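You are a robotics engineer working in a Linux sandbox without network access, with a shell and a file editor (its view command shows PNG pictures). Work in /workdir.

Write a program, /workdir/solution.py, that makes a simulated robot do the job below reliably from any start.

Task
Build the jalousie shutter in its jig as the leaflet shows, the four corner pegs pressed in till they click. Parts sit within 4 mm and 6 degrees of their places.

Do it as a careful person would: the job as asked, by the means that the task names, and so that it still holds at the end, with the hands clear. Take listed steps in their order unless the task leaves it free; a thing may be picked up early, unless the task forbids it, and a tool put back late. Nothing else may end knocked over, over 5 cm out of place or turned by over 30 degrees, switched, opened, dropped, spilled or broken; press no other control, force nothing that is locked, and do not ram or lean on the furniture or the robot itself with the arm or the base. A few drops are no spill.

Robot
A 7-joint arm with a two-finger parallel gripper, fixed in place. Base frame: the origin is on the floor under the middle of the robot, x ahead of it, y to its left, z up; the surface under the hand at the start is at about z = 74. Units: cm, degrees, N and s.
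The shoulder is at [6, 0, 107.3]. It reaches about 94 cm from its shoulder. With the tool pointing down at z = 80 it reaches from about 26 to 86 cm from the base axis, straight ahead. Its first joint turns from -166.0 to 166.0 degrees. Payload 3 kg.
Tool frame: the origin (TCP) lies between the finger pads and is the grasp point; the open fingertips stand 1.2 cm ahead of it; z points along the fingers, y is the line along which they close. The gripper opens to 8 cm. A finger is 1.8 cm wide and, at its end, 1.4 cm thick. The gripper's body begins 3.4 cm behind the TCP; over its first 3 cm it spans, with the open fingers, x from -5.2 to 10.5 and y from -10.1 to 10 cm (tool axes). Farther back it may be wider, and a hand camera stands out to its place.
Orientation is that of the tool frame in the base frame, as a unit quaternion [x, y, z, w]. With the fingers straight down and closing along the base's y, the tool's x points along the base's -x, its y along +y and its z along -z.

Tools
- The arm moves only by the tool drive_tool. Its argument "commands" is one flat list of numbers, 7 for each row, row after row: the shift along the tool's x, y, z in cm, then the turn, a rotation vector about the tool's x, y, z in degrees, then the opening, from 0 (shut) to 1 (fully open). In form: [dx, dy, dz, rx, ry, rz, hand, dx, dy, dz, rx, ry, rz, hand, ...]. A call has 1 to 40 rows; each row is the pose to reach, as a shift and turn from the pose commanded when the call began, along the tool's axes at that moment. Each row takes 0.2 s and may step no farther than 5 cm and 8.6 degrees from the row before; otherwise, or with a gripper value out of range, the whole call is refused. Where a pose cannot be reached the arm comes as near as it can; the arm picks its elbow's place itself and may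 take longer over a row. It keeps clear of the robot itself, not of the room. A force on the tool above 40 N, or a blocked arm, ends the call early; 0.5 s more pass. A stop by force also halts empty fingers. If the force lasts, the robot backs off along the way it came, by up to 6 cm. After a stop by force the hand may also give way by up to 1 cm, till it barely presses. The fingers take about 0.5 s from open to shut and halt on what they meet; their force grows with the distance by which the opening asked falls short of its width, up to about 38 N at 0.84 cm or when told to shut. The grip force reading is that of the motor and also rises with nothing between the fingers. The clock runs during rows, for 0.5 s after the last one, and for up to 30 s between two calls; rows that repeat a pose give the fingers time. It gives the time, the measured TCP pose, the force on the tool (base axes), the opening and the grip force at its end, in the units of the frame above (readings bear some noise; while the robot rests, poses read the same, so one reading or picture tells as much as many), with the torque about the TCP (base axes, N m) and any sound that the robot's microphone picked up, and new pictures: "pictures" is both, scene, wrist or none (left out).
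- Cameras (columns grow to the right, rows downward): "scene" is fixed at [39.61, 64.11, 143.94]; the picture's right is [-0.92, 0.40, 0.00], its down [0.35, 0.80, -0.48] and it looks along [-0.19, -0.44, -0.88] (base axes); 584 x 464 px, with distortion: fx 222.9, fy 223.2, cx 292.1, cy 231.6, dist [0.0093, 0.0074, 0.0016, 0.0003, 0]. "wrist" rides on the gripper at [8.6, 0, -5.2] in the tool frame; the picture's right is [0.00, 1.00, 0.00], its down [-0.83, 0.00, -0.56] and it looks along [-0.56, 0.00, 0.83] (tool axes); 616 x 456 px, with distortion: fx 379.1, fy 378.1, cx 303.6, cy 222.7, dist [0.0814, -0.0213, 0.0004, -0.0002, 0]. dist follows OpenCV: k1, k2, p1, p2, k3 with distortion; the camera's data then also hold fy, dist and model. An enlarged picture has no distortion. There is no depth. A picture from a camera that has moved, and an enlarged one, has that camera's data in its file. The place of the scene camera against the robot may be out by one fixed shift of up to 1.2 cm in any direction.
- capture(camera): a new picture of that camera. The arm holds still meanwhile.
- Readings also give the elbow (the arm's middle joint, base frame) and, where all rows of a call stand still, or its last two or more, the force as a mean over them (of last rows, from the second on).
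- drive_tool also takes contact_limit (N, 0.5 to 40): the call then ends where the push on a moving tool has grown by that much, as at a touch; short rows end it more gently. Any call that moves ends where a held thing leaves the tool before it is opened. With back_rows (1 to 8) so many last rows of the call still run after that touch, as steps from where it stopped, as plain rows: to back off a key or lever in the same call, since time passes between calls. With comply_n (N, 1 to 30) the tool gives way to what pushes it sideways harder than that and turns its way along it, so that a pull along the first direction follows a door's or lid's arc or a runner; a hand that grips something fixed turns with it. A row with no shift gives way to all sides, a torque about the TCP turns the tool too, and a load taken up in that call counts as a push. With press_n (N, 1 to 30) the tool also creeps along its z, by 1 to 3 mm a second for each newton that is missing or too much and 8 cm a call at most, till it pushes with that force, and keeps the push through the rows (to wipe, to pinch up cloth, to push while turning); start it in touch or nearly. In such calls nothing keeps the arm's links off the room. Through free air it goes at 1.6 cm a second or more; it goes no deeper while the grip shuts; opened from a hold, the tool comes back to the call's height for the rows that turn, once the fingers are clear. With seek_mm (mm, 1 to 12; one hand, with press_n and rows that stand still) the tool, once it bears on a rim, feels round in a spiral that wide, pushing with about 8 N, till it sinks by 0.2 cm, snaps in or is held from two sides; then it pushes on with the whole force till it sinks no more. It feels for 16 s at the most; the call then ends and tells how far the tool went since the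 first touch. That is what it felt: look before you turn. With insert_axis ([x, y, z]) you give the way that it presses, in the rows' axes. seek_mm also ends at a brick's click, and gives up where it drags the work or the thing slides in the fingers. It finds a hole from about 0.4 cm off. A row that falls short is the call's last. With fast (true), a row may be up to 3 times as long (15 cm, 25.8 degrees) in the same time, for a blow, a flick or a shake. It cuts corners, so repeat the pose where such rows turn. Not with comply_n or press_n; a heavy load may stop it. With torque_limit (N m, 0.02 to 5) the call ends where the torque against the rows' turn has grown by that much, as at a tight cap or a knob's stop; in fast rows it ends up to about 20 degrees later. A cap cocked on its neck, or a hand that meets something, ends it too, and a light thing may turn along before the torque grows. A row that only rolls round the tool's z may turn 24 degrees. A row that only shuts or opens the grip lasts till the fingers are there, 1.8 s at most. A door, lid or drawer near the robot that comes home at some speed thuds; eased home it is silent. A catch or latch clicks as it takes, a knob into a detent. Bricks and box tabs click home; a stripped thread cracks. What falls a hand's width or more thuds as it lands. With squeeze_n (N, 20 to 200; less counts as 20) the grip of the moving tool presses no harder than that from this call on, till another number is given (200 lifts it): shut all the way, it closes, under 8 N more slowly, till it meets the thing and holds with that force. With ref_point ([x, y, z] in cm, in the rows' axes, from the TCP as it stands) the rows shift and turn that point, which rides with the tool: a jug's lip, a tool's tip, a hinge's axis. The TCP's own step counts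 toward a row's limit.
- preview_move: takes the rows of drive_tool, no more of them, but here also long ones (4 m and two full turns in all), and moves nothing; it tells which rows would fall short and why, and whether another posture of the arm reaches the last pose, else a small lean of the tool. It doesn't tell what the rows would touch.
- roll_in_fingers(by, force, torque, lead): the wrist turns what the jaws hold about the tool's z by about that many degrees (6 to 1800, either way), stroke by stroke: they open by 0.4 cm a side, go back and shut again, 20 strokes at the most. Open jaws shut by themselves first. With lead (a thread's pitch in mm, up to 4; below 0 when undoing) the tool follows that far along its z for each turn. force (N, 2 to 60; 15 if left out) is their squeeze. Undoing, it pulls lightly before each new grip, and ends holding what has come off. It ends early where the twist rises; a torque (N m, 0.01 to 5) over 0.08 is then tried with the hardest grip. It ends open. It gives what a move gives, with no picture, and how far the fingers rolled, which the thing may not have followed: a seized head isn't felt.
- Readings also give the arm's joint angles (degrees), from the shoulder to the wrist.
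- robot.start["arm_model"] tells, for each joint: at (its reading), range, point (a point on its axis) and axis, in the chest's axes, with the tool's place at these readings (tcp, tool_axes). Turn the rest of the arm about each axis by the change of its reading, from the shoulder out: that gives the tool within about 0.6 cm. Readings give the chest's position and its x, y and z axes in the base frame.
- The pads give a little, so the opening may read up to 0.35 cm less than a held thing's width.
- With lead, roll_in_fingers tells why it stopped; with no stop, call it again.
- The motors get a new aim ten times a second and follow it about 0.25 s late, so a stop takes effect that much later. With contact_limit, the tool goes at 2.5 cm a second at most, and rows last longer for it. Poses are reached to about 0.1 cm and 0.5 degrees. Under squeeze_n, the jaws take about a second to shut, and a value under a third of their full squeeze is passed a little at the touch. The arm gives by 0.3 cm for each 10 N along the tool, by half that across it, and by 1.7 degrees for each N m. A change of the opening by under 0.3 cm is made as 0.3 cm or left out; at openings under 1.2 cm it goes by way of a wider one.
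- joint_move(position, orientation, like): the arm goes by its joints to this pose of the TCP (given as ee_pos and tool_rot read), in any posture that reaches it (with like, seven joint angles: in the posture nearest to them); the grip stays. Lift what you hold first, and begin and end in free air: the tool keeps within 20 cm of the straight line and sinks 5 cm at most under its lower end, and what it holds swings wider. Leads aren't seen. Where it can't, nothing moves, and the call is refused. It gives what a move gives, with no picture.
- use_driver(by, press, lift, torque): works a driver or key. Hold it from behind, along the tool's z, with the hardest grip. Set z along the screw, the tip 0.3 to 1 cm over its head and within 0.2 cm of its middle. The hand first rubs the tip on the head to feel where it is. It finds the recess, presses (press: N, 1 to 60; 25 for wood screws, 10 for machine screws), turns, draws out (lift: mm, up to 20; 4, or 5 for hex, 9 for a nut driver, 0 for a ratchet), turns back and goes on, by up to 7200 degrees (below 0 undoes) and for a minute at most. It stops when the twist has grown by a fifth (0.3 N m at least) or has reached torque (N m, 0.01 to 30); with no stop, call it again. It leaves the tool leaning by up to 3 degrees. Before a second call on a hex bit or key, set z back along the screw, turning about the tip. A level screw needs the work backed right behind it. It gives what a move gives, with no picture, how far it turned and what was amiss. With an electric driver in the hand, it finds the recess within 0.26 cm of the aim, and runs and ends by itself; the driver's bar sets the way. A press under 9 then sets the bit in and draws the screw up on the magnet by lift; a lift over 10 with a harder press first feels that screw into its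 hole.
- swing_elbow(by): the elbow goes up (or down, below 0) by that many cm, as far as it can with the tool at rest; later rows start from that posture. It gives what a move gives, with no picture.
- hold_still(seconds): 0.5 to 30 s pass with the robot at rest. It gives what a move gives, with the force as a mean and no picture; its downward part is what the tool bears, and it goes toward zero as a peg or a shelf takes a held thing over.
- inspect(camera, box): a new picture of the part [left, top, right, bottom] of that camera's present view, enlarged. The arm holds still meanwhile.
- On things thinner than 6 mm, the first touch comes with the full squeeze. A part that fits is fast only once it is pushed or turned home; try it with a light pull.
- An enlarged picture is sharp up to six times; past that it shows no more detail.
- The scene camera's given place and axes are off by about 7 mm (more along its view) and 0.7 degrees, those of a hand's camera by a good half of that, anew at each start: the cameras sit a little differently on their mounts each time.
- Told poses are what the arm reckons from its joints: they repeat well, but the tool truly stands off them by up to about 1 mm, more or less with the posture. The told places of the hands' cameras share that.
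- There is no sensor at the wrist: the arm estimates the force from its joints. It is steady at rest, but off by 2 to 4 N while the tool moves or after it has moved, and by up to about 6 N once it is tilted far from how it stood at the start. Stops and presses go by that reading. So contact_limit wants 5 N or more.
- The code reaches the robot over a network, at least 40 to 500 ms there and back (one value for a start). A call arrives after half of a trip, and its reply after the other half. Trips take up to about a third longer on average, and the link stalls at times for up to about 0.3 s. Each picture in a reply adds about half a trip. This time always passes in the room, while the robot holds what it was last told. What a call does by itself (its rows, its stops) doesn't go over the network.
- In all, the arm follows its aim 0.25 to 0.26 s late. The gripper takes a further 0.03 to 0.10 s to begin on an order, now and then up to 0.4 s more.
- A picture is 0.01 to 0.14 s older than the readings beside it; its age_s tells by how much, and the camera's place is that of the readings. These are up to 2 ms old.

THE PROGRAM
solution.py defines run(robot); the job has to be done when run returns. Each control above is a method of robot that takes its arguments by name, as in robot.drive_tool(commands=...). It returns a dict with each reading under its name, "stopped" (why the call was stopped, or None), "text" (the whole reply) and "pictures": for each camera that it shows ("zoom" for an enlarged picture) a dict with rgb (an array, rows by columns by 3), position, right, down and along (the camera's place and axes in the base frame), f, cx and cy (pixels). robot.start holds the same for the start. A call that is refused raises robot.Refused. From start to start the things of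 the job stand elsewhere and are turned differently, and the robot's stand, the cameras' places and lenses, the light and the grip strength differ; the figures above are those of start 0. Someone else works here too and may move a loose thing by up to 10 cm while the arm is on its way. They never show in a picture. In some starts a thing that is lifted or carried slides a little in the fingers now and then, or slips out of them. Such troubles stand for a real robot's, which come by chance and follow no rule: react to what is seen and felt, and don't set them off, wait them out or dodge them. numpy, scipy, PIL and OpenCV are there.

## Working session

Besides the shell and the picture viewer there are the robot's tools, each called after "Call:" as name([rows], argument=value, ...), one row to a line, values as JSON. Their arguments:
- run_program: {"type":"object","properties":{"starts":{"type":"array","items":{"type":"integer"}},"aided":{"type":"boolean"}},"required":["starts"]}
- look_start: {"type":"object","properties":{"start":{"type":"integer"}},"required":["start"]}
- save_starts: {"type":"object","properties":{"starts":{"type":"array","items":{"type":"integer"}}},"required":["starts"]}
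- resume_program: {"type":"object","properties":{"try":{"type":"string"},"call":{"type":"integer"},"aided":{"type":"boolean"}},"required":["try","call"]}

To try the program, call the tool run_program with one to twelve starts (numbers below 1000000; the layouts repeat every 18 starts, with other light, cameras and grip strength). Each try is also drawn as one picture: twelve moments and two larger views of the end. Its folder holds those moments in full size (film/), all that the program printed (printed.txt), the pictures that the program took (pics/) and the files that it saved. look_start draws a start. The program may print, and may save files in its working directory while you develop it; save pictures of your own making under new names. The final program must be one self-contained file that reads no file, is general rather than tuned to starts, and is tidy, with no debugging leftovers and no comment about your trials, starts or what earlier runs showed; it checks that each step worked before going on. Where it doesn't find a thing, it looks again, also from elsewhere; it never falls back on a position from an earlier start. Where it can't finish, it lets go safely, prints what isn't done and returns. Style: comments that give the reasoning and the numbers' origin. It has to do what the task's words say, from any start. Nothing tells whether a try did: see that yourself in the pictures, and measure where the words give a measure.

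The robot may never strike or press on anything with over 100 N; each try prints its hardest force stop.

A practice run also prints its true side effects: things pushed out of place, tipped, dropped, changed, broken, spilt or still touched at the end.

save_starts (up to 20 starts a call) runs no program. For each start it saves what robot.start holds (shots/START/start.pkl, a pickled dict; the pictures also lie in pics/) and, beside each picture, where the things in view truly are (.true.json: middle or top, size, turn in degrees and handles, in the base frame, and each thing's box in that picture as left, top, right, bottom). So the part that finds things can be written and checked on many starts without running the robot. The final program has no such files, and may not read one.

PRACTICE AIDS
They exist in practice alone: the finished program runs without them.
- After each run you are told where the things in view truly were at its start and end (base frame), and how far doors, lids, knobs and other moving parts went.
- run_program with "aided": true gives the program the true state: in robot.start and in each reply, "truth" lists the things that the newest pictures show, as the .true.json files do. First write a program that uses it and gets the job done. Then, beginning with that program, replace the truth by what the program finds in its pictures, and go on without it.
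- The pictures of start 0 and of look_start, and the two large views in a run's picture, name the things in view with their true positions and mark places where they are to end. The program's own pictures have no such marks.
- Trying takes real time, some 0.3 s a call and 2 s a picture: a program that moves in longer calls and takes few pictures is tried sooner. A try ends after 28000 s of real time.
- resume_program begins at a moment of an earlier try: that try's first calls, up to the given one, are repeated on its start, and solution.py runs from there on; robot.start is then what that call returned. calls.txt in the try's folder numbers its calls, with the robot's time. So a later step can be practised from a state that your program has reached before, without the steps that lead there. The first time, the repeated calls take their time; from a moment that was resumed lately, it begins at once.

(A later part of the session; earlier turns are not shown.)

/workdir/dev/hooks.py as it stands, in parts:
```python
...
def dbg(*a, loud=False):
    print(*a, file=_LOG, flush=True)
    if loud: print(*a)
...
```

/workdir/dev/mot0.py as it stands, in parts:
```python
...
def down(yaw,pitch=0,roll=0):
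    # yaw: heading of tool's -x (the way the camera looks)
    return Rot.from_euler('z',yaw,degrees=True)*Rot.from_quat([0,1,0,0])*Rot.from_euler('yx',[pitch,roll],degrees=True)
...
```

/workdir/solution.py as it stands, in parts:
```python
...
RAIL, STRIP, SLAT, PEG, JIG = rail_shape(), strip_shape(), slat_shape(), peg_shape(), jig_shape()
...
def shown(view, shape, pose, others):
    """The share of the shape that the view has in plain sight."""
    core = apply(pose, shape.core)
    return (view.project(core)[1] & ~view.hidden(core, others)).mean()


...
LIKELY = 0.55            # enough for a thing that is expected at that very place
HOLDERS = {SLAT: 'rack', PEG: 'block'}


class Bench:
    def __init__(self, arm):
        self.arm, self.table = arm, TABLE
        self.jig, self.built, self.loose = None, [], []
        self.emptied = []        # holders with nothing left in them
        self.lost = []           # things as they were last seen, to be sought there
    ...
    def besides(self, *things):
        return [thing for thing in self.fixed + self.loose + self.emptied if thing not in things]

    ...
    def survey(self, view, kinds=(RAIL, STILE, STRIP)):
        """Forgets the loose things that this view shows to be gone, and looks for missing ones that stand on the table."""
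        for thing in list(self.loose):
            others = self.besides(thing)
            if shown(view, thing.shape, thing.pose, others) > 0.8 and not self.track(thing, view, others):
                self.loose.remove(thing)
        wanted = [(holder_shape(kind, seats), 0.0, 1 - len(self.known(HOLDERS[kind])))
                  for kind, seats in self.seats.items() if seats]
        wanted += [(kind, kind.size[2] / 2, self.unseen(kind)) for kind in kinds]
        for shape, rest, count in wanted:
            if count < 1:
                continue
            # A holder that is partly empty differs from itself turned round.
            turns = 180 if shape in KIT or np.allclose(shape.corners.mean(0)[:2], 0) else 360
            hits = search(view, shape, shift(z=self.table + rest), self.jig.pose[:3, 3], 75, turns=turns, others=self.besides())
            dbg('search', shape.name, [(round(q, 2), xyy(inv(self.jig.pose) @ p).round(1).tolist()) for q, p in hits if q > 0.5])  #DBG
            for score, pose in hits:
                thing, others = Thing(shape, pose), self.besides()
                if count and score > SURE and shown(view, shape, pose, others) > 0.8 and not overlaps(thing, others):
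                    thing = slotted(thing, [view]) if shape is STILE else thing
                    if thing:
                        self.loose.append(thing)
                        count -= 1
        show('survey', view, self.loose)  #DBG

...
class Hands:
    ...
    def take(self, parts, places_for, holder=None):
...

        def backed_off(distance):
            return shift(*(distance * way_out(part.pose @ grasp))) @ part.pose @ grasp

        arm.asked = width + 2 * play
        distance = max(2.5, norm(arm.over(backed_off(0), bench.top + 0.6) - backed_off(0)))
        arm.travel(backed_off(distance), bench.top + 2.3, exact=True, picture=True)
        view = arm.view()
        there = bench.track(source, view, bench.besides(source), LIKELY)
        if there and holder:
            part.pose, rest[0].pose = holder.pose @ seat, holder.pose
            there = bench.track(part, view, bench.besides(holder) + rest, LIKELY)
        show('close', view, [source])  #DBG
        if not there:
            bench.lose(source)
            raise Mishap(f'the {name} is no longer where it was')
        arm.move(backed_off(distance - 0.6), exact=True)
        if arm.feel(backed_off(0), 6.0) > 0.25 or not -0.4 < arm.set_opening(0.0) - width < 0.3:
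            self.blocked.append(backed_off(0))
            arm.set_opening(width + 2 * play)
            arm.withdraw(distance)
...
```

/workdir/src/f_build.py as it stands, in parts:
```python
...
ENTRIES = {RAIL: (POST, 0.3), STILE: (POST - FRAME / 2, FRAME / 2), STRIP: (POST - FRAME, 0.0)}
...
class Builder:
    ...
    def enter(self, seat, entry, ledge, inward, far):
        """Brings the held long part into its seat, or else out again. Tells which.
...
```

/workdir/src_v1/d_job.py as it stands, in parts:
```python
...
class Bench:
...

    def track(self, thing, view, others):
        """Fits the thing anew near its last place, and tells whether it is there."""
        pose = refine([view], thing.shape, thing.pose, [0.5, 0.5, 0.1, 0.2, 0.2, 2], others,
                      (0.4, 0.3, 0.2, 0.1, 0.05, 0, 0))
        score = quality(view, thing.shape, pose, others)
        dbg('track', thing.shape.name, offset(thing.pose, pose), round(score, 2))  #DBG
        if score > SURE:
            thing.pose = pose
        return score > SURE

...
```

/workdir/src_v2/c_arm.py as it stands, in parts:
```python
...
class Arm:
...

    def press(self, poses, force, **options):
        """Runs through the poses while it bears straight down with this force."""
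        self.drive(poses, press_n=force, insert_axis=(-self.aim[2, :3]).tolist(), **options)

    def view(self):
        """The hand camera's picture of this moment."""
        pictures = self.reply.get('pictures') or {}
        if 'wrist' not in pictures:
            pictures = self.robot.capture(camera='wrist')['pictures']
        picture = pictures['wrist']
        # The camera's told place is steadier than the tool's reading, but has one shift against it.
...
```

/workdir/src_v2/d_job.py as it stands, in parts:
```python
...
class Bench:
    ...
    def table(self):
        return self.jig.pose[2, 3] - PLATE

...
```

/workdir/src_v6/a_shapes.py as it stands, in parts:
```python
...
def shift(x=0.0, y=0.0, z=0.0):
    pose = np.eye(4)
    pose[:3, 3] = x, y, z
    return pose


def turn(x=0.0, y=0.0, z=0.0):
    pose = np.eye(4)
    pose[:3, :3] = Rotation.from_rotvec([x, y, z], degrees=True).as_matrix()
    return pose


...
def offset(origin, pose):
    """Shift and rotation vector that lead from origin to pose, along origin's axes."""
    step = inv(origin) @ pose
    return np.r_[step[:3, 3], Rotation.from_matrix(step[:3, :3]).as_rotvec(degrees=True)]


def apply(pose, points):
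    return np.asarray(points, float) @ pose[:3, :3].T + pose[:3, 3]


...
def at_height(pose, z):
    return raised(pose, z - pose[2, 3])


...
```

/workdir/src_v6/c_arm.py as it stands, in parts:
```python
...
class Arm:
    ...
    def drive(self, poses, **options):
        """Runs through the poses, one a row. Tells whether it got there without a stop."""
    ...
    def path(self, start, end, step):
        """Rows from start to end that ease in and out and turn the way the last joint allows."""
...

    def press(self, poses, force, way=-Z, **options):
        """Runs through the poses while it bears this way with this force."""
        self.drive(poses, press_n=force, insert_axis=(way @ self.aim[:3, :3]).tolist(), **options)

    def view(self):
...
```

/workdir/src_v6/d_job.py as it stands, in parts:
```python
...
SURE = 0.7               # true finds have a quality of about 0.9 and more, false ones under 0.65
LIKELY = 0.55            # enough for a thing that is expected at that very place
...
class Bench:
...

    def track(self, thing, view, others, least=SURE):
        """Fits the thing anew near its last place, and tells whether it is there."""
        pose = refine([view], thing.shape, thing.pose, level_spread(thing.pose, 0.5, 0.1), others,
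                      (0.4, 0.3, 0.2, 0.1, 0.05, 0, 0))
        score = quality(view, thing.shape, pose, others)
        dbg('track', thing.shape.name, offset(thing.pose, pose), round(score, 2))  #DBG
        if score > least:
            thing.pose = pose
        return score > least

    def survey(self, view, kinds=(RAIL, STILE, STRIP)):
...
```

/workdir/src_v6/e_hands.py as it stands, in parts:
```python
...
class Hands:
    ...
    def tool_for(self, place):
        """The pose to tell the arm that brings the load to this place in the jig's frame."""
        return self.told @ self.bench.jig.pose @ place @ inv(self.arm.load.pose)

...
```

```bash
cd /workdir; cat src/f_build.py; cat dev/build.py
```

```text
# ---------------------------------------------------------------------------------------------
# Building
# ---------------------------------------------------------------------------------------------

# How far over its seat a long part's ends pass the posts' tops, and from how far over it down it is
# hemmed in on the inner side too: a rail by the jig's ridge, a stile by the rails' middles.
ENTRIES = {RAIL: (POST, 0.3), STILE: (POST - FRAME / 2, FRAME / 2), STRIP: (POST - FRAME, 0.0)}
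# Where a slat can be let go: how far out of its slot, and at what lean. Where the hand has no room to
# bring it deep, it is stood steeper into the slots' mouths, and slides home from there.
SLAT_RELEASES = ((0.8, 40), (1.4, 40), (2.0, 40), (2.8, 38), (3.1, 36), (3.2, 33), (3.3, 30), (3.35, 28), (3.45, 26))
SPARE_TRIES = 10         # for each kind of part


class Builder:
    def __init__(self, robot):
        self.arm = Arm(robot)
        self.bench = Bench(self.arm)
        self.hands = Hands(self.arm, self.bench)

    def slot(self, k):
        """The seat in the k-th pair of slots, as the two stiles really lie."""
        ends = sorted((apply(inv(self.bench.jig.pose) @ stile.pose, (SLOTS[k], 0, 0))
                       for stile in self.bench.placed('stile')), key=lambda end: end[1])
        x, y, _ = np.mean(ends, axis=0)
        return shift(x, y, SLOT_LEVEL) @ turn(z=bearing(ends[1] - ends[0]) - 90) @ turn(y=SLOT_LEAN) @ turn(z=90)

    def open_seats(self, kind):
        """The places in the jig that still want a part of this kind, in the order of filling."""
        if kind is RAIL:
            # Against the posts, so that the stiles have all the play between the rails.
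            seats = [shift(end * (HOLE_X + 0.04), 0, FRAME / 2) @ turn(z=90) for end in (-1, 1)]
        elif kind is SLAT:
            seats = [self.slot(k) for k in range(len(SLOTS))]
        elif kind is PEG:
            seats = [shift(end * HOLE_X, side * HOLE_Y, FRAME + 1.0 - 1.5) for side in (1, -1) for end in (-1, 1)]
        else:
            seats = [shift(0, side * HOLE_Y, FRAME / 2 if kind is STILE else FRAME + 0.5) for side in (1, -1)]
        filled = [(inv(self.bench.jig.pose) @ thing.pose)[:2, 3] for thing in self.bench.placed(kind.name)]
        return [seat for seat in seats if all(norm(seat[:2, 3] - spot) > 1.3 for spot in filled)]

    def fetch(self, kind, places_for):
        """Takes a part of this kind: one that lies about, or else one from either end of its holder."""
        bench = self.bench
        if bench.seats.get(kind) and not bench.known(kind.name):
            holder = bench.find(HOLDERS[kind], kind)[0]
            return self.hands.take([Thing(kind, holder.pose @ bench.seats[kind][end]) for end in (0, -1)], places_for, holder)
        parts = bench.find(kind.name, kind)
        for part in parts:
            if part.roll() and kind is SLAT:
                return self.hands.scoop(part, places_for(SLAT))
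            if part.roll() and kind is not PEG:
                self.hands.stand_up(part)
                raise Mishap(f'the {kind.name} had fallen over and had to be turned')
        return self.hands.take(parts, places_for)

    def inspect(self, shape, place, distance, leans=range(-25, 35, 5)):
        """A view of the part at this place in the jig, with the camera set right by the work that it shows."""
        heading = tilt_and_heading(inv(self.bench.jig.pose) @ self.arm.aim)[1]
        view = self.bench.look_at(place[:3, 3], distance, [heading, heading + 180], leans)
        register(view, self.bench.fixed, [Thing(shape, self.bench.jig.pose @ place)])
        return view

    # -- Rails, stiles and cover strips ----------------------------------------------------

    def lay(self, kind):
        """Lays a long part between the posts."""
        arm, bench, hands = self.arm, self.bench, self.hands

        def places_for(shape):
            seats = self.open_seats(kind)
            if kind is STILE:
                return [seat for seat in seats if shape is SLOTTED[-np.sign(seat[1, 3])]]
            return [seats[0], seats[0] @ turn(z=180)]

        seat = self.fetch(kind, places_for)
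        shape, home = arm.load.shape, bench.jig.pose @ seat
        inward, far = -seat[:3, 3] * (1, 1, 0) / norm(seat[:2, 3]), -np.sign(arm.load.pose[0, 0])
        # It is first held inward and back from its seat, where the picture shows the corner beside it.
        back = -far * seat[:3, 0] * (shape.size[0] / 2 - abs(inv(arm.load.pose)[0, 3]) - 5)
        hands.carry(shift(*(6 * inward + back)) @ seat)
        if not any(self.enter(seat, *ENTRIES[kind], inward, far) for _ in range(3)):
            raise Mishap(f'the {shape.name} does not go into its place')
        hands.release(shape.size[1] + 1.0)
        view = self.inspect(shape, seat, 13 + 0.7 * shape.size[0])
        pose = refine([view], shape, home, [0.3, 0.3, 0.3, 1, 1, 1], bench.fixed)
        dbg('check', shape.name, offset(home, pose), round(quality(view, shape, pose, bench.fixed), 2), loud=norm(offset(home, pose)[:3]) > 0.2 or quality(view, shape, pose, bench.fixed) < 0.8)  #DBG
        show('check', view, bench.fixed + [Thing(shape, pose)])  #DBG
        if quality(view, shape, pose, bench.fixed) < LIKELY or not seated(shape, pose, home):
            raise Mishap(f'the {shape.name} does not lie in its place')
        bench.built.append(Thing(shape, refine([view], shape, home, [0.1, 0.1, 0.01, 0.01, 0.01, 0.3], bench.fixed)))

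    def enter(self, seat, entry, ledge, inward, far):
        """Brings the held long part into its seat, or else out again. Tells which.

        There is too little play to drop it straight in. So its far end dips in first and slides
        to the end wall, the near end follows, and then it slides to the side walls and down.
        """
        arm, hands, shape = self.arm, self.hands, self.arm.load.shape
        pivot = shift(far * shape.size[0] / 2, 0, POST + 0.2 - entry - seat[2, 3])

        def place(lengthwise, outward, height, pitch):
            return shift(*(-outward * inward)) @ seat @ shift(far * lengthwise, 0, height) @ pivot @ turn(y=far * pitch) @ inv(pivot)

        # The arm gives 0.15 for 10 N, so aiming 0.1 to 0.2 past a wall or ledge holds the part against it.
        wall, inside, pressed = 0.2, max(entry - 1.0, ledge - 0.25), ledge - 0.15
        stages = np.array([(-0.4, -0.4, entry + 0.6, 5), (-0.4, -0.4, inside, 5), (wall, -0.4, inside, 5),
                           (wall, -0.4, max(inside, pressed), 0), (0, -0.4, pressed, 0), (0, wall, pressed, 0),
                           (0, wall, max(ledge - 0.5, 0), 0), (0, 0.02, 0.1, 0), (0, 0.02, -0.05, 0)])
        hands.line_up(place(*stages[0]))
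        rows = []
        for start, end in zip(stages, stages[1:]):
            count = int(norm((end - start) / (0.5, 0.5, 0.5, 1.2))) + 1
            rows += [hands.tool_for(place(*(start + (end - start) * min(1, k / count)))) for k in range(1, count + 2)]
        through = arm.drive(rows[:39] + rows[-1:], contact_limit=20, pictures='wrist')
        for wiggle in (0.15, 0.3, None):
            _, seen = hands.measure(0.3)
            dbg('down', through, offset(seat, seen), arm.reply['force'], arm.reply['torque'], loud=not (through and seated(shape, seen, seat)))  #DBG
            if seated(shape, seen, seat):
                return True
            if wiggle:
                level = at_height(hands.tool_for(seat), arm.aim[2, 3])
                circle = [shift(wiggle * np.cos(a), wiggle * np.sin(a)) @ level for a in np.linspace(0, 4 * np.pi, 17)]
                arm.press(circle + [level] * 3, 8, pictures='wrist')
        arm.move(raised(arm.aim, entry + 2.5), step=1.0, picture=True)
        hands.measure(1.0)
        return False

    # -- Slats -----------------------------------------------------------------------------

    def slide_slat(self, kind):
        arm, bench, hands = self.arm, self.bench, self.hands
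        seat = self.open_seats(SLAT)[0]

        def slat_at(out, lean, aside=0.0):
            return seat @ shift(0, -aside, out - 1.9) @ turn(x=lean - SLOT_LEAN) @ shift(z=1.9)

        steepest = slat_at(*SLAT_RELEASES[-1])
        way = inv(steepest) @ self.fetch(SLAT, lambda shape: [steepest, steepest @ turn(z=180)])

        def room(release):
            tools = [hands.tool_for(slat_at(out, release[1]) @ way) for out in np.arange(release[0], 7.5, 0.3)]
            return min(0.25, *(clearance(tool, 2.0, bench.obstacles()) for tool in tools)) - (not arm.reaches(tools[0]))

        hands.carry(slat_at(7.5, max(SLAT_RELEASES, key=room)[1]) @ way)
        for bias in (0.13, 0.2, 0.25):
            out, lean = max(SLAT_RELEASES, key=room)
            dbg('slat', out, lean)  #DBG
            hands.line_up(slat_at(5.0, lean, -0.1) @ way)
            # Its lower edge passes under the slots' lips, 3.65 out, with 0.1 to spare only if it rides on their ramps.
            goal = hands.tool_for(slat_at(out, lean, bias - 0.05) @ way)
            arm.move(hands.tool_for(slat_at(3.9, lean, bias) @ way), goal, step=0.5, contact_limit=15, picture=True)
            _, seen = hands.measure(0.3)
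            ends = apply(inv(seat) @ seen, [(-7.9, 0, -1.9), (7.9, 0, -1.9)])
            dbg('short', offset(arm.pose, goal), arm.reply['force'], ends.ravel(), loud=ends[:, 2].max() + 1.9 > out + 0.2)  #DBG
            if ends[:, 2].max() + 1.9 < np.clip(out + 0.3, 3.0, 3.62):
                break
            arm.withdraw(3.0, picture=True)
            hands.measure(1.0)
        else:
            raise Mishap('the slat does not go into its slots')
        hands.release(2.0)
        self.seat_slat(seat)

    def seat_slat(self, seat):
        """Sees that the slat which stands in these slots is at their bottom, and pushes it if not."""
        arm, bench, home = self.arm, self.bench, self.bench.jig.pose @ seat
        for _ in range(3):
            view = bench.look_at(seat[:3, 3], 25, [90, 270])
            register(view, bench.fixed)
            pose = best_nearby(view, SLAT, home, ([0], [0], np.arange(0, 3.7, 0.1), [0], span(12, 1), [0]), 0.04, bench.fixed)
            pose = refine([view], SLAT, pose, [0.2, 0.04, 0.3, 3, 2, 0.5], bench.fixed, CLOSE_FIT)
            tops = apply(inv(home) @ pose, [(-7.9, 0, 1.9), (7.9, 0, 1.9)])
            dbg('slat check', offset(home, pose), round(quality(view, SLAT, pose, bench.fixed), 2), loud=norm(offset(home, pose)[:3]) > 0.25 or quality(view, SLAT, pose, bench.fixed) < 0.65)  #DBG
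            show('slat', view, bench.fixed + [Thing(SLAT, pose)])  #DBG
            if quality(view, SLAT, pose, bench.fixed) < 0.45:
                break
            if tops[:, 2].max() < 1.9 + 0.35:
                bench.built.append(Thing(SLAT, home))
                return
            # Its higher end is pushed along the slot till the fingertips are level with the frame's top.
            along = np.clip(-20 * offset(home, pose)[4] / 7.9, -4, 4)
            goal = self.hands.poke(apply(seat, (along, 0, 1.9)) * (1, 1, 0) + FRAME * Z, (0, 180))
            arm.asked = 0.0
            arm.travel(shift(*((tops[:, 2].max() - 1.0) * home[:3, 2])) @ goal, bench.top + 2.3)
            dbg('push', arm.feel(goal, 10), loud=True)  #DBG
            arm.withdraw(3.0)
        raise Mishap('the slat does not lie in its slots')

    # -- Pegs ------------------------------------------------------------------------------

    def press_peg(self, kind):
        arm, bench, hands = self.arm, self.bench, self.hands
        seat, jig = self.open_seats(PEG)[0], bench.jig.pose
        strip = min(bench.placed(STRIP.name), key=lambda thing: thing.distance([(jig @ seat)[:3, 3]])[0])
        # The peg slides in freely till it is 2.3 out. That far it is brought in the fingers.
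        place = self.fetch(PEG, lambda shape: [raised(seat, 2.25) @ turn(z=yaw) for yaw in range(0, 360, 45)])
        hands.carry(place)
        for _ in range(3):
            view = hands.line_up(at_height(place, seat[2, 3] + SHANK + 0.6))
            strip.pose = refine([view], STRIP, strip.pose, [0.05, 0.05, 0.01, 0.01, 0.01, 0.2],
                                bench.besides(strip) + [Thing(PEG, view.tool @ arm.load.pose)], CLOSE_FIT)
            holes = apply(inv(jig) @ strip.pose, [(-HOLE_X, 0, 0), (HOLE_X, 0, 0)])
            place[:2, 3] = min(holes, key=lambda hole: norm(hole - seat[:3, 3]))[:2]
            goal = hands.tool_for(place)
            arm.move(raised(goal, SHANK - 2.25 + 0.35), exact=True)
            short = arm.feel(goal, 10)
            dbg('peg', round(short, 2), arm.reply['force'], loud=short > 0.5)  #DBG
            if short > 1.6:
                arm.press([arm.aim] * 8, 10, seek_mm=4)
                dbg('seek', offset(arm.pose, goal), arm.reply['text'].split('\n')[-3:], loud=True)  #DBG
            # A peg that has hit the rim may have been pushed up between the pads, so its own place counts.
            _, seen = hands.measure(0.3)
            dbg('peg in', offset(place, seen))  #DBG
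            if seen[2, 3] < place[2, 3] + 1.2:
                break
            arm.move(raised(arm.aim, 2.5), step=1.5, picture=True)
            hands.measure(1.0)
        else:
            raise Mishap('the peg does not go into its hole')
        arm.set_opening(2.6)
        arm.move(raised(arm.aim, 4.5), step=1.5)
        self.seat_peg(at_height(place, seat[2, 3]))

    def seat_peg(self, seat):
        """Presses the peg that stands in this hole with the shut fingertips till it clicks."""
        arm, bench, home = self.arm, self.bench, self.bench.jig.pose @ seat
        heading = tilt_and_heading(inv(bench.jig.pose) @ arm.aim)[1]
        for _ in range(3):
            goal = self.hands.told @ self.hands.poke(apply(seat, 2.9 * Z), (heading, heading + 90, heading - 90))
            out = self.hands.touch(raised(goal, -0.2), SHANK + 0.2) - 0.2
            clicked = 'snap' in arm.reply['text']
            dbg('touch', out, arm.reply['force'])  #DBG
            # Push fits take 6 to 30 N.
            for force in (22, 26, 30):
                if out > -0.1 and not clicked:
                    arm.press([arm.aim] * 10, force)
                    clicked = 'snap' in arm.reply['text']
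                    dbg('press', force, offset(goal, arm.pose), arm.reply['force'], clicked, loud=force > 22)  #DBG
            arm.move(raised(arm.pose, 3), step=1.5)
            view = self.inspect(PEG, seat, 18, [10, 0, 20])
            pose = refine([view], PEG, home, [0.05, 0.05, 0.5, 0.1, 0.1, 0.1], bench.fixed)
            dbg('peg check', offset(home, pose), round(quality(view, PEG, pose, bench.fixed), 2), clicked, loud=not clicked or quality(view, PEG, pose, bench.fixed) < 0.7)  #DBG
            show('peg', view, bench.fixed + [Thing(PEG, pose)])  #DBG
            if clicked or (quality(view, PEG, pose, bench.fixed) > SURE and offset(home, pose)[2] < 0.15):
                bench.built.append(Thing(PEG, home))
                return
        raise Mishap('the peg does not click home')

    # -- The leaflet's steps ---------------------------------------------------------------

    def recover(self, kind):
        """After a mishap: empties the hand, and finds out where the parts of this kind have got to."""
        bench = self.bench
        self.arm.straighten(bench.top)
        if self.arm.load:
            self.hands.put_back()
        bench.seek(kind)
        # A part that turns out to be in a seat, or well on its way into one, stays there.
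        for part, seat in itertools.product(bench.known(kind.name), self.open_seats(kind)):
            place = inv(bench.jig.pose @ seat) @ part.pose
            foot = apply(place, -part.shape.size[2] / 2 * Z)
            if kind in HOLDERS and norm(foot[:2]) < 0.5 and foot[2] < 1.2 and place[2, 2] > 0.9:
                bench.lose(part)
                (self.seat_slat if kind is SLAT else self.seat_peg)(seat)
            elif kind not in HOLDERS and not part.roll() and seated(part.shape, place, np.eye(4)):
                bench.loose.remove(part)
                bench.built.append(part)

    def fit_all(self, kind, fit):
        """Fits all parts of this kind, and tells whether it could."""
        mishaps, troubled = 0, False
        while self.open_seats(kind) and mishaps <= SPARE_TRIES:
            try:
                if troubled:
                    self.recover(kind)
                else:
                    step_begins(self, kind)  #DBG
                    fit(kind)
                self.arm.let_go, troubled = None, False
            except Mishap as mishap:
                print(f'Looking again, as {mishap}.')
                dbg('MISHAP', 't', self.arm.reply['time_s'], 'pic', _N[1], 'at', xyy(inv(self.bench.jig.pose) @ self.arm.pose), loud=True)  #DBG
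                mishaps, troubled = mishaps + 1, True
        return not self.open_seats(kind)

    def build(self):
        for spare in (2, 1, 0):
            try:
                self.bench.explore() if not RESUME else load_state(self)  #DBG
                break  #DBG
                self.bench.explore()
                break
            except Mishap:
                if not spare:
                    raise
        for kind, fit in ((RAIL, self.lay), (STILE, self.lay), (SLAT, self.slide_slat), (STRIP, self.lay), (PEG, self.press_peg)):
            if not self.fit_all(kind, fit):
                raise Mishap(f'the tries for the {kind.name}s are used up')

    def leave(self):
        """Sets down what is still held, takes the hand clear, and gives what the last look shows undone."""
        arm, bench = self.arm, self.bench
        undone = [f'{count - len(bench.placed(kind.name))} {kind.name}(s) not fitted'
                  for kind, count in KIT.items() if len(bench.placed(kind.name)) < count]
        try:
            if arm.load:
                self.hands.put_back()
            if bench.built:
                view = bench.look_at((0, 0, 2), 33, [90, 270])
                register(view, bench.fixed)
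                show('last', view, bench.fixed)  #DBG
                dbg('last', [round(sharpness(view, part.shape, part.pose, bench.besides(part), 0.2), 2) for part in bench.built], loud=True)  #DBG
                undone += [f'a {part.shape.name} not seen in its place' for part in bench.built
                           if shown(view, part.shape, part.pose, bench.besides(part)) > 0.8
                           and sharpness(view, part.shape, part.pose, bench.besides(part), 0.2) < 0.4]
        except Mishap as mishap:
            undone.append(str(mishap))
            if arm.load:
                # It is let go where it stands, but not before it rests on something.
                arm.feel(at_height(arm.aim, bench.table), 6.0)
                self.hands.release(arm.reply['opening'] + 1.0)
        return undone


def seated(shape, pose, seat):
    """Whether a long part lies in its seat; on a post or a ridge, an end would be 0.3 or more too high."""
    ends = apply(inv(seat) @ pose, [(-shape.size[0] / 2, 0, 0), (shape.size[0] / 2, 0, 0)])
    return abs(ends[:, 1:]).max() < 0.28 and abs(ends[:, 0].mean()) < 0.35


def run(robot):
    builder = Builder(robot)
    try:
        builder.build()
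    except Mishap as mishap:
        print(f'Giving up, as {mishap}.')
    except _Stop: return  #DBG
    undone = builder.leave()
    print('Not done: ' + '; '.join(undone) + '.' if undone else 'The shutter is built and its four pegs are home.')
    dbg('end', builder.arm.reply['time_s'], round(time.process_time()), loud=True)  #DBG
import sys, glob, re
final='final' in sys.argv
s=''.join(open(f).read() for f in sorted(glob.glob('/workdir/src/*.py')))
if final:
    s=''.join(l for l in s.splitlines(True) if not l.rstrip().endswith('#DBG'))
else:
    s+=open('/workdir/dev/hooks.py').read()
    for a in sys.argv[1:]:
        if a.startswith('R:'):
            import base64,pickle
            run,k=a[2:].split(':'); d=glob.glob(f'/workdir/runs/{run}' + ('' if '_' in run else '_*'))[0]; raw=open(f'{d}/state{int(k):02d}.pkl','rb').read(); t=pickle.loads(raw)['t']
            print('resume',d.split('/')[-1],[l for l in open(d+'/calls.txt') if abs(float(l.split()[1])-t)<0.11])
            s+=f'\nRESUME={base64.b64encode(raw)!r}\n'; continue
        s+='\n'+(open(a).read() if a.endswith('.py') else a)+'\n'
open('/workdir/solution.py','w').write(s.rstrip()+'\n')
compile(s,'solution.py','exec'); print(len(s.splitlines()),'lines')
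```

```bash
cd /workdir; diff -r src src_v6 && echo same; cat dev/sub.py; cat dev/hooks.py
```

```text
same
def sub(f, a, b, n=1):
    import glob
    p = glob.glob(f'/workdir/src/{f}_*.py')[0] if len(f) == 1 else f
    s = open(p).read()
    assert s.count(a) >= 1, ('missing', f, a[:70])
    assert n != 1 or s.count(a) == 1, ('many', f, a[:70])
    open(p, 'w').write(s.replace(a, b))
def between(f, a, b, new):
    import glob
    p = glob.glob(f'/workdir/src/{f}_*.py')[0] if len(f) == 1 else f
    s = open(p).read(); i = s.index(a); j = s.index(b, i) if b else len(s)
    open(p, 'w').write(s[:i] + new + s[j:])

# ---- dev hooks ----
import pickle, time, base64
np.set_printoptions(precision=2, suppress=True, linewidth=200)
_LOG = open('log.txt', 'w')
_N = [0, 0]
def dbg(*a, loud=False):
    print(*a, file=_LOG, flush=True)
    if loud: print(*a)
def log_call(arm, goal, options):
    r = arm.reply; _N[0] += 1
    snd = [l for l in r['text'].split('\n') if not l.startswith(('mean force','time_s','ee_pos','tool_rot','force','torque','opening','grip_force','joint','elbow','chest','picture'))]
    dbg(f"  t={r['time_s']:.1f}", np.array(r['ee_pos']), 'miss', offset(arm.pose, goal), 'F', r['force'], 'op', r['opening'], r['grip_force'],
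        'j', np.round(r['joint angles']).astype(int), {k: v for k, v in options.items()}, r['stopped'] or '', snd or '')
def overlay(view, items, s=1.5, others=()):
    im = cv2.resize(view.rgb, None, fx=s, fy=s, interpolation=cv2.INTER_CUBIC)
    for k, (shape, pose) in enumerate(items):
        e = view.visible(shape, pose, list(others) + [Thing(*it) for j, it in enumerate(items) if j != k])
        if not len(e): continue
        _, _, m, f, sc = view.match(e, pose, 0.03); good = f & (abs(m) < 0.9 + 0.03 * sc)
        for u, g in zip(view.project(apply(pose, e[:, :3]))[0], good):
            u = (u + 0.5) * s - 0.5; cv2.circle(im, (int(round(u[0])), int(round(u[1]))), 1, (0, 255, 0) if g else (255, 0, 255), -1)
    return im
def show(tag, view, things):
    _N[1] += 1; name = f'o{_N[1]:03d}_{tag}'.replace(' ', '_')
    cv2.imwrite(name + '.jpg', overlay(view, [(t.shape, t.pose) for t in things])[:, :, ::-1], [cv2.IMWRITE_JPEG_QUALITY, 85])
    pickle.dump(dict(rgb=cv2.imencode('.png', view.rgb)[1], told=view.told, pose=view.pose, focal=view.focal, centre=view.centre, dist=view.dist, tool=view.tool, opening=view.opening,
                     things=[(t.shape.name, t.pose) for t in things]), open(name + '.pkl', 'wb'))
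    dbg('  [', name, ']')
def xyy(p): return np.r_[p[:3, 3], bearing(p[:3, 0])]
RESUME=None; STOP=99; BEFORE={}
_NAMES={'RAIL':RAIL,'STRIP':STRIP,'SLAT':SLAT,'PEG':PEG,'JIG':JIG,'S1':SLOTTED[1],'S-1':SLOTTED[-1],'S0':STILE}
class _Stop(Exception): pass
_STEP=[0]
def step_begins(b,kind):
    k=len(b.bench.built); n=b.bench; names={id(v):k for k,v in _NAMES.items()}
    f=lambda ts:[(names.get(id(t.shape),t.shape.name),t.pose) for t in ts]
    pickle.dump(dict(k=k,t=b.arm.reply['time_s'],jig=n.jig.pose,built=f(n.built),loose=f(n.loose),emptied=f(n.emptied),mount=b.arm.mount,shifts=b.arm.camera_shifts,seats=[n.seats[SLAT],n.seats[PEG]],
        area=n.area,aim=b.arm.aim,asked=b.arm.asked,shoulder=b.arm.shoulder),open(f'state{_STEP[0]:02d}.pkl','wb'))
    dbg('=== step',k,kind.name,b.arm.reply['time_s'],'state',_STEP[0]); _STEP[0]+=1
    if k>=STOP: raise _Stop()
    if BEFORE.get(k): BEFORE[k].pop(0)(b)
def load_state(b):
    d=pickle.loads(base64.b64decode(RESUME)); b.bench.table=d['jig'][2,3]-PLATE
    n=b.bench; n.jig=Thing(JIG,d['jig']); n.seats={SLAT:d['seats'][0],PEG:d['seats'][1]}
    f=lambda ts:[Thing(_NAMES[k] if k in _NAMES else holder_shape(SLAT if k=='rack' else PEG,n.seats[SLAT if k=='rack' else PEG]),p) for k,p in ts]
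    n.built,n.loose,n.emptied=f(d['built']),f(d['loose']),f(d.get('emptied',[])); a=b.arm; a.mount,a.camera_shifts,a.aim,a.asked,a.shoulder=d['mount'],d['shifts'],d['aim'],d['asked'],d['shoulder']
    n.area=d['area'] if d['area'].ndim==2 else ConvexHull(d['area'][:,0]).equations
def drop(kind, place, roll=0):
    """dev: takes a part of this kind and lets it go at a jig-frame pose"""
    def go(b):
        b.fetch(kind, lambda shape: [place, place @ turn(z=180)])
        b.arm.travel(b.hands.tool_for(place), b.hands.floor())
        b.arm.set_opening(7.0); b.arm.withdraw(3)
        raise Mishap('it was dropped on purpose')
    return go

def zoom(arm, view, points, tag):
    uv=view.project(np.array(points))[0]; c=uv.mean(0); h=min(220,max(abs(uv-c).max()+15,40))
    c=np.clip(c,(h*1.35,h),(616-h*1.35,456-h))
    r=arm.robot.inspect(camera='wrist',box=[int(c[0]-h*1.35),int(c[1]-h),int(c[0]+h*1.35),int(c[1]+h)])
    p=r['pictures']['zoom']; dbg('zoom',{k:(v if k!='rgb' else np.shape(v)) for k,v in p.items()})
    v=View({**p,'position':p['position']-np.median(arm.camera_shifts,axis=0)},arm.mount); v.tool,v.opening=view.tool,view.opening
    show(tag,v,[])
```

```bash
cd /workdir; python3 - <<'E'
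import sys; sys.path.insert(0,'/workdir/dev'); from sub import *
sub('f', "        if not any(self.enter(seat, *ENTRIES[kind], inward, far) for _ in range(3)):",
"        if not any(self.enter(seat, *ENTRIES[kind], inward, end) for end in (far, -far, far)):")
sub('f', '''    def enter(self, seat, entry, ledge, inward, far):
        """Brings the held long part into its seat, or else out again. Tells which.

        There is too little play to drop it straight in. So its far end dips in first and slides
        to the end wall, the near end follows, and then it slides to the side walls and down.
        """''', '''    def enter(self, seat, entry, ledge, inward, lead):
        """Brings the held long part into its seat, or else out again. Tells which.

        There is too little play to drop it straight in. So its end toward lead * x dips in first and
        slides to the end wall, the other end follows, and then it slides to the side walls and down.
        """''')
sub('f', "pivot = shift(far * shape.size[0] / 2,", "pivot = shift(lead * shape.size[0] / 2,")
sub('f', "shift(far * lengthwise, 0, height) @ pivot @ turn(y=far * pitch) @ inv(pivot)", "shift(lead * lengthwise, 0, height) @ pivot @ turn(y=lead * pitch) @ inv(pivot)")
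sub('f', '''        for wiggle in (0.15, 0.3, None):''', '''        for radius in (0.15, 0.3, None):''')
sub('f', '''            if wiggle:
                level = at_height(hands.tool_for(seat), arm.aim[2, 3])
                circle = [shift(wiggle * np.cos(a), wiggle * np.sin(a)) @ level for a in np.linspace(0, 4 * np.pi, 17)]
                arm.press(circle + [level] * 3, 8, pictures='wrist')
''', '''            if radius:
                arm.wiggle(hands.tool_for(seat), radius, 8, pictures='wrist')
''')
sub('c', '''    def press(self, poses, force, way=-Z, **options):
        """Runs through the poses while it bears this way with this force."""
        self.drive(poses, press_n=force, insert_axis=(way @ self.aim[:3, :3]).tolist(), **options)
''', '''    def press(self, poses, force, **options):
        """Runs through the poses while it bears straight down with this force."""
        self.drive(poses, press_n=force, insert_axis=(-self.aim[2, :3]).tolist(), **options)

    def wiggle(self, goal, radius, force, **options):
        """Bears down while it circles twice over the goal, so that a part which stands on a rim slips in."""
        level = at_height(goal, self.aim[2, 3])
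        circle = [shift(*apply(turn(z=angle), radius * X)) @ level for angle in range(0, 721, 45)]
        self.press(circle + [level] * 3, force, **options)
''')
sub('f', '''            if short > 1.6:
                arm.press([arm.aim] * 8, 10, seek_mm=4)
                dbg('seek', offset(arm.pose, goal), arm.reply['text'].split('\\n')[-3:], loud=True)  #DBG
''', '''            # On the strip its tip stands 2.15 short, on the rim of the stile's hole 1.15.
            if short > 1.6:
                arm.press([arm.aim] * 8, 10, seek_mm=4)
                dbg('seek', offset(arm.pose, goal), arm.reply['text'].split('\\n')[-3:], loud=True)  #DBG
            if (arm.pose - goal)[2, 3] > 0.8:
                arm.wiggle(goal, 0.2, 10)
                dbg('wiggle', offset(arm.pose, goal), loud=True)  #DBG
''')
sub('f', '''            # Push fits take 6 to 30 N.
            for force in (22, 26, 30):
                if out > -0.1 and not clicked:
                    arm.press([arm.aim] * 10, force)
''', '''            # Push fits take 6 to 30 N. A peg that stays out may also stand on the rim of the rail's hole.
            for force, radius in ((22, 0.0), (26, 0.15), (30, 0.3)):
                if out > -0.1 and not clicked:
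                    arm.wiggle(goal, radius, force) if radius else arm.press([arm.aim] * 10, force)
''')
E
grep -n "way=" src/*.py | head; ls runs | tail -14; grep -n -B14 -A12 "^press 26" runs/044_start20/log.txt | cut -c1-230 | head -70
```

```text
041_start9
042_start7
043_start12
043_start13
043_start14
043_start15
043_start16
043_start17
044_start15
044_start17
044_start18
044_start20
044_start22
044_start30
694-tight [ 0.01  0.    0.1   0.    0.01 -0.  ] 1.0
695-  [ o177_held ]
696-register [ 0.    0.03  0.03 -0.03 -0.01  0.02]
697-  [ o178_hover ]
698-peg in [ 0.02  0.01 -0.03 -0.04 -0.1   0.08]
699-  t=654.4 [36.3  72.01 81.27] miss [ 0.   -0.02  0.01  0.02  0.08  0.03] F [0.8, 3.3, 0.5] op 2.65 0.1 j [ 68  63  -2  57   2  60 -39] {}  
700-  t=656.0 [36.3  72.03 85.77] miss [ 0.02 -0.01  0.01  0.01  0.06  0.02] F [1.3, 2.6, -0.7] op 2.65 0.1 j [ 68  59  -1  58   1  63 -38] {}  
701-  t=657.7 [36.26 72.04 86.83] miss [ 0.06 -0.05  0.01  0.17 -0.2  -0.06] F [1.2, 1.8, -2.3] op 0.0 20.4 j [ 68  58  -1  57   1  65 -38] {}  
702-  t=660.3 [36.36 72.09 83.81] miss [ 0.07  0.05  1.59  0.17 -0.2  -0.06] F [1.5, 1.8, -1.7] op 0.0 20.8 j [ 68  62  -1  56   1  62 -38] {'contact_limit': 6.0} stopped in row 10: the force on the tool changed by as much as was 
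703-  t=661.4 [36.41 72.01 83.83] miss [-0.02  0.09  1.61  0.01 -0.22 -0.06] F [1.5, 3.5, -0.6] op 0.0 20.7 j [ 68  61  -1  57   1  62 -38] {'contact_limit': 6.0} stopped in row 3: the force on the tool changed by as much as was a
704-touch 1.407232042250396 [1.5, 3.5, -0.6]
705-  t=664.0 [36.43 72.31 83.79] miss [ 0.28  0.1  -0.04 -0.61  0.9  -0.  ] F [-0.6, 1.2, 22.6] op 0.0 20.3 j [ 68  61  -1  57   0  61 -38] {'press_n': 22, 'insert_axis': [-0.005984612997362085, 0.0020562721807597393, 0.999979977
706-press 22 [-0.27 -0.18 -1.37  0.6  -0.68  0.06] [-0.6, 1.2, 22.6] False
707-  t=666.7 [36.42 72.37 83.77] miss [ 0.06  0.01 -0.02 -0.09  0.07  0.16] F [-1.1, 1.1, 27.0] op 0.0 20.7 j [ 68  62  -1  57   0  61 -38] {'press_n': 26, 'insert_axis': [0.009722218051171782, 0.01271736595161515, 0.999871865330
708:press 26 [-0.33 -0.19 -1.35  0.69 -0.74 -0.1 ] [-1.1, 1.1, 27.0] False
709-  t=669.3 [36.44 72.4  83.76] miss [ 0.07  0.03 -0.03 -0.06  0.05  0.11] F [-1.8, -0.7, 30.2] op 0.0 20.5 j [ 68  62  -1  56   0  61 -38] {'press_n': 30, 'insert_axis': [0.010080583329428823, 0.01319763701693042, 0.99986209259
710-press 30 [-0.35 -0.22 -1.34  0.69 -0.74 -0.1 ] [-1.8, -0.7, 30.2] False
711-  t=670.7 [36.3  72.05 84.49] miss [-0.3  -0.24 -2.27  0.59 -0.74 -0.16] F [2.0, 1.9, -0.3] op 0.0 20.7 j [ 68  60   0  58   0  62 -38] {}  
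712-  t=672.1 [37.15 69.04 87.53] miss [ 0.03  0.02  0.   -0.18 -0.    0.15] F [1.2, 2.5, -1.3] op 7.99 0.1 j [ 62  46   4  80   5  46 -44] {'pictures': 'wrist'}  
713-peg check [-0.   -0.   -0.02  0.   -0.   -0.  ] 0.25 False
714-  [ o179_peg ]
715-  t=674.1 [36.36 72.   86.84] miss [-0.01  0.03  0.02  0.2   0.21  0.1 ] F [1.0, 3.1, -1.6] op 0.0 20.1 j [ 67  58   0  58   0  64 -38] {}  
716-  t=676.7 [36.32 72.01 83.68] miss [ 0.01 -0.01  1.46  0.22  0.05  0.1 ] F [0.6, 0.9, 0.1] op 0.0 20.3 j [ 67  61   0  57   0  62 -38] {'contact_limit': 6.0} stopped in row 10: the force on the tool changed by as much as was a
717-  t=677.9 [36.35 72.06 83.66] miss [0.05 0.04 1.44 0.22 0.05 0.1 ] F [0.6, 2.1, -0.6] op 0.0 19.9 j [ 67  61   1  57   0  62 -38] {'contact_limit': 6.0} stopped in row 3: the force on the tool changed by as much as was asked; 
718-touch 1.237634491929008 [0.6, 2.1, -0.6]
719-  t=680.5 [36.38 72.18 82.24] miss [ 0.1   0.06 -1.42 -0.13  0.39  0.  ] F [-2.7, -6.8, 22.3] op 0.0 19.6 j [ 67  63   1  56  -1  61 -38] {'press_n': 22, 'insert_axis': [-0.0012128951165960478, -0.0015911742866235282, 0.999997
720-press 22 [-0.16 -0.1   0.18 -0.08 -0.44 -0.1 ] [-2.7, -6.8, 22.3] True
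```

```bash
cd /workdir; python3 - <<'E'
import sys; sys.path.insert(0,'/workdir/dev'); from sub import *
sub('f', "arm.wiggle(goal, radius, force) if radius else arm.press([arm.aim] * 10, force)", "arm.wiggle(goal, radius, force)")
sub('d', '''    def track(self, thing, view, others, least=SURE):
        """Fits the thing anew near its last place, and tells whether it is there."""''',
'''    def track(self, thing, view, others):
        """Fits the thing anew near its last place, and gives the quality of that fit."""''')
sub('d', '''        if score > least:
            thing.pose = pose
        return score > least
''', '''        if score > LIKELY:
            thing.pose = pose
        return score
''')
E
grep -h "^search block" runs/04[34]_*/log.txt | cut -c1-200 | head -40; grep -h "^track" runs/04[34]_*/log.txt | awk '{n=$2; s=$NF; if(!(n in m)||s<m[n])m[n]=s; c[n]++} END{for(k in m)print k,m[k],c[k]}'; grep -h "^track" runs/0[24][1-4]_*/log.txt | awk '$NF<0.8' | cut -c1-120 | sort -k2,2 | head -70
```

```text
search block []
search block []
search block []
search block [(0.96, [2.3, -21.4, -1.0, 177.1]), (np.float64(0.69), [-1.7, -21.2, -1.0, 176.9])]
search block [(0.86, [2.3, -21.3, -1.0, 177.3]), (np.float64(0.52), [-1.7, -21.1, -1.0, 177.3])]
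search block [(0.8, [2.3, -21.3, -1.0, 177.2]), (np.float64(0.52), [-1.7, -21.1, -1.0, 177.2])]
search block [(0.8, [2.3, -21.3, -1.0, 177.2]), (np.float64(0.51), [-1.7, -21.1, -1.0, 177.1])]
search block [(0.8, [2.3, -21.2, -1.0, 177.2]), (np.float64(0.51), [-1.7, -21.0, -1.0, 177.3])]
search block [(0.84, [2.3, -21.2, -1.0, 177.2]), (np.float64(0.56), [-1.7, -21.0, -1.0, 177.2])]
search block [(0.82, [2.3, -21.3, -1.0, 177.3]), (np.float64(0.52), [-1.7, -21.1, -1.0, 177.2])]
search block [(0.81, [2.3, -21.3, -1.0, 177.3]), (np.float64(0.52), [-1.7, -21.1, -1.0, 177.2])]
search block [(0.78, [2.3, -21.3, -1.0, 177.3]), (np.float64(0.51), [-1.6, -21.1, -1.0, 177.3])]
search block [(0.81, [2.4, -21.3, -1.0, 177.3]), (np.float64(0.55), [-1.6, -21.1, -1.0, 177.3])]
search block [(0.82, [2.4, -21.3, -1.0, 177.2]), (np.float64(0.52), [-1.6, -21.1, -1.0, 177.2])]
search block []
search block []
search block []
search block [(0.94, [-3.2, -18.9, -1.0, 172.4]), (np.float64(0.65), [-7.2, -18.4, -1.0, 172.3])]
search block [(0.71, [-3.3, -18.8, -1.0, 172.4])]
search block [(0.67, [-3.2, -18.8, -1.0, 172.4])]
search block [(0.95, [-3.2, -18.8, -1.0, 172.5]), (np.float64(0.64), [-7.2, -18.3, -1.0, 172.4])]
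search block [(0.71, [-3.2, -18.8, -1.0, 172.4])]
search block [(0.72, [-3.2, -18.8, -1.0, 172.4])]
search block [(0.72, [-3.3, -18.8, -1.0, 172.4]), (np.float64(0.5), [-7.2, -18.3, -1.0, 172.4])]
search block [(0.71, [-3.3, -18.8, -1.0, 172.4])]
search block [(0.7, [-3.3, -18.8, -1.0, 172.4])]
search block [(0.93, [-3.2, -18.8, -1.0, 172.4]), (np.float64(0.61), [-7.2, -18.3, -1.0, 172.5])]
search block [(0.7, [-3.2, -18.8, -1.0, 172.5])]
search block [(0.7, [-3.2, -18.8, -1.0, 172.4])]
search block [(0.7, [-3.2, -18.8, -1.0, 172.4])]
search block [(0.5, [1.2, -17.0, -1.0, -154.9])]
search block []
search block [(0.63, [-0.4, -17.3, -1.0, -158.7]), (0.55, [-2.6, -18.8, -1.0, -154.7])]
search block [(0.87, [-0.3, -17.7, -1.0, -154.8]), (np.float64(0.57), [-3.9, -19.4, -1.0, -154.9])]
search block [(0.81, [-0.3, -17.6, -1.0, -154.9]), (np.float64(0.54), [-3.9, -19.3, -1.0, -154.9])]
search block [(0.79, [-0.3, -17.6, -1.0, -154.9]), (np.float64(0.53), [-3.9, -19.3, -1.0, -154.9])]
search block [(0.78, [-0.3, -17.6, -1.0, -154.9]), (np.float64(0.52), [-3.9, -19.3, -1.0, -154.9])]
search block [(0.8, [-0.3, -17.6, -1.0, -154.9]), (np.float64(0.55), [-4.0, -19.3, -1.0, -154.9])]
search block [(0.8, [-0.4, -17.6, -1.0, -154.9]), (np.float64(0.54), [-4.0, -19.3, -1.0, -154.9])]
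search block [(0.79, [-0.3, -17.6, -1.0, -154.9]), (np.float64(0.55), [-4.0, -19.3, -1.0, -155.0])]
slat 0.86 109
stile 0.92 42
block 0.73 41
rail 0.0 28
peg 0.41 26
rack 0.93 108
cover 0.97 36
track block [ 0.02 -0.01  0.01  0.   -0.   -0.  ] 0.78
track block [ 0.03 -0.02  0.06  0.    0.   -0.  ] 0.77
track block [ 0.04 -0.02 -0.   -0.    0.    0.04] 0.79
track block [ 0.09  0.02  0.03  0.   -0.   -0.03] 0.72
track block [-0.04 -0.1   0.01  0.    0.   -0.05] 0.73
track block [-0.06  0.03  0.07  0.    0.   -0.  ] 0.77
track block [-0.08 -0.    0.04  0.    0.   -0.05] 0.73
track block [0.   0.03 0.01 0.   0.   0.17] 0.73
track peg [ 0.01 -0.   -0.01 -0.   -0.    0.  ] 0.73
track peg [ 0.01 -0.03 -0.    0.   -0.    0.03] 0.57
track peg [ 0.02  0.   -0.01 -0.   -0.   -0.  ] 0.56
track peg [ 0.02  0.   -0.02 -0.   -0.   -0.01] 0.78
track peg [ 0.02 -0.   -0.01  0.   -0.    0.02] 0.68
track peg [ 0.02 -0.   -0.02 -0.   -0.   -0.02] 0.6
track peg [ 0.02 -0.01 -0.    0.   -0.   -0.02] 0.79
track peg [ 0.02 -0.01 -0.01  0.   -0.   -0.01] 0.64
track peg [ 0.02 -0.02 -0.01 -0.    0.   -0.  ] 0.74
track peg [ 0.02 -0.02 -0.01 -0.    0.   -0.02] 0.51
track peg [ 0.02 -0.02 -0.01 -0.   -0.   -0.02] 0.72
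track peg [ 0.03  0.   -0.02 -0.   -0.    0.01] 0.79
track peg [ 0.03 -0.01 -0.01 -0.    0.    0.01] 0.77
track peg [ 0.03 -0.01 -0.02 -0.   -0.   -0.02] 0.66
track peg [ 0.03 -0.03 -0.01  0.   -0.   -0.  ] 0.66
track peg [ 0.04  0.   -0.01 -0.    0.   -0.03] 0.73
track peg [ 0.04  0.   -0.01 -0.    0.   -0.03] 0.74
track peg [ 0.04 -0.03 -0.01  0.   -0.   -0.  ] 0.71
track peg [ 0.04 -0.04 -0.02 -0.   -0.    0.  ] 0.69
track peg [ 0.05 -0.04 -0.01  0.   -0.   -0.  ] 0.73
track peg [ 0.06 -0.03 -0.01 -0.    0.   -0.02] 0.78
track peg [ 0.06 -0.05 -0.02 -0.   -0.    0.  ] 0.64
track peg [ 0.08 -0.05 -0.03 -0.   -0.   -0.02] 0.41
track peg [ 0.09 -0.04 -0.01 -0.   -0.   -0.01] 0.74
track peg [-0.   -0.01 -0.02 -0.    0.   -0.02] 0.55
track rail [ 0.17  0.01  0.04 -0.    0.    0.66] 0.33
track rail [ 0.2   0.    0.02 -0.    0.    0.1 ] 0.47
track rail [-0.    0.12  0.   -0.   -0.    0.04] 0.0
track rail [-0.23 -0.37 -0.02  0.    0.   -2.77] 0.0
track stile [ 0.    0.01 -0.01 -0.   -0.02  0.  ] 0.0
track stile [ 0.   -0.02  0.01  0.    0.03  0.  ] 0.0
track stile [ 0.   -0.03  0.03  0.    0.01  0.  ] 0.0
track stile [ 0.05 -0.06  0.02  0.    0.01  0.  ] 0.58
track stile [-0.   -0.   -0.    0.    0.03  0.  ] 0.0
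track stile [-0.   -0.26  0.05 -0.    0.   -0.13] 0.59
```

```bash
cd /workdir; python3 - <<'E'
import sys; sys.path.insert(0,'/workdir/dev'); from sub import *
sub('d', '''HOLDERS = {SLAT: 'rack', PEG: 'block'}

''', '''HOLDERS = {SLAT: 'rack', PEG: 'block'}


def enough(shape):
    """The quality from which a find counts. Bare wood shows only faint edges against the table."""
    return 0.6 if shape.colour == 'wood' else SURE

''')
sub('d', "> 0.8 and not self.track(thing, view, others):", "> 0.8 and self.track(thing, view, others) < enough(thing.shape):")
sub('d', "if count and score > SURE and shown(", "if count and score > enough(shape) and shown(")
sub('e', "        there = bench.track(source, view, bench.besides(source), LIKELY)\n", "        there = bench.track(source, view, bench.besides(source)) > LIKELY\n")
sub('e', "            there = bench.track(part, view, bench.besides(holder) + rest, LIKELY)\n",
"            # A peg hardly stands out from its block, so little is asked of the part itself.\n            there = bench.track(part, view, bench.besides(holder) + rest) > 0.3\n")
E
grep -n "track(" src/*.py; python3 dev/build.py; awk '{ if (length($0)>120 && $0 !~ /#DBG$/) c++ } END {print c}' src/*.py; python3 -m pyflakes solution.py 2>&1 | head; which black ruff pylint flake8
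```

```text
src/d_job.py:117:    def track(self, thing, view, others):
src/d_job.py:131:            if shown(view, thing.shape, thing.pose, others) > 0.8 and self.track(thing, view, others) < enough(thing.shape):
src/e_hands.py:112:        there = bench.track(source, view, bench.besides(source)) > LIKELY
src/e_hands.py:116:            there = bench.track(part, view, bench.besides(holder) + rest) > 0.3
1904 lines
32
python3.13: No module named pyflakeswhich: no black in (/usr/local/sbin:/usr/local/bin:/usr/sbin:/usr/bin:/sbin:/bin)
which: no ruff in (/usr/local/sbin:/usr/local/bin:/usr/sbin:/usr/bin:/sbin:/bin)
which: no pylint in (/usr/local/sbin:/usr/local/bin:/usr/sbin:/usr/bin:/sbin:/bin)
which: no flake8 in (/usr/local/sbin:/usr/local/bin:/usr/sbin:/usr/bin:/sbin:/bin)
```

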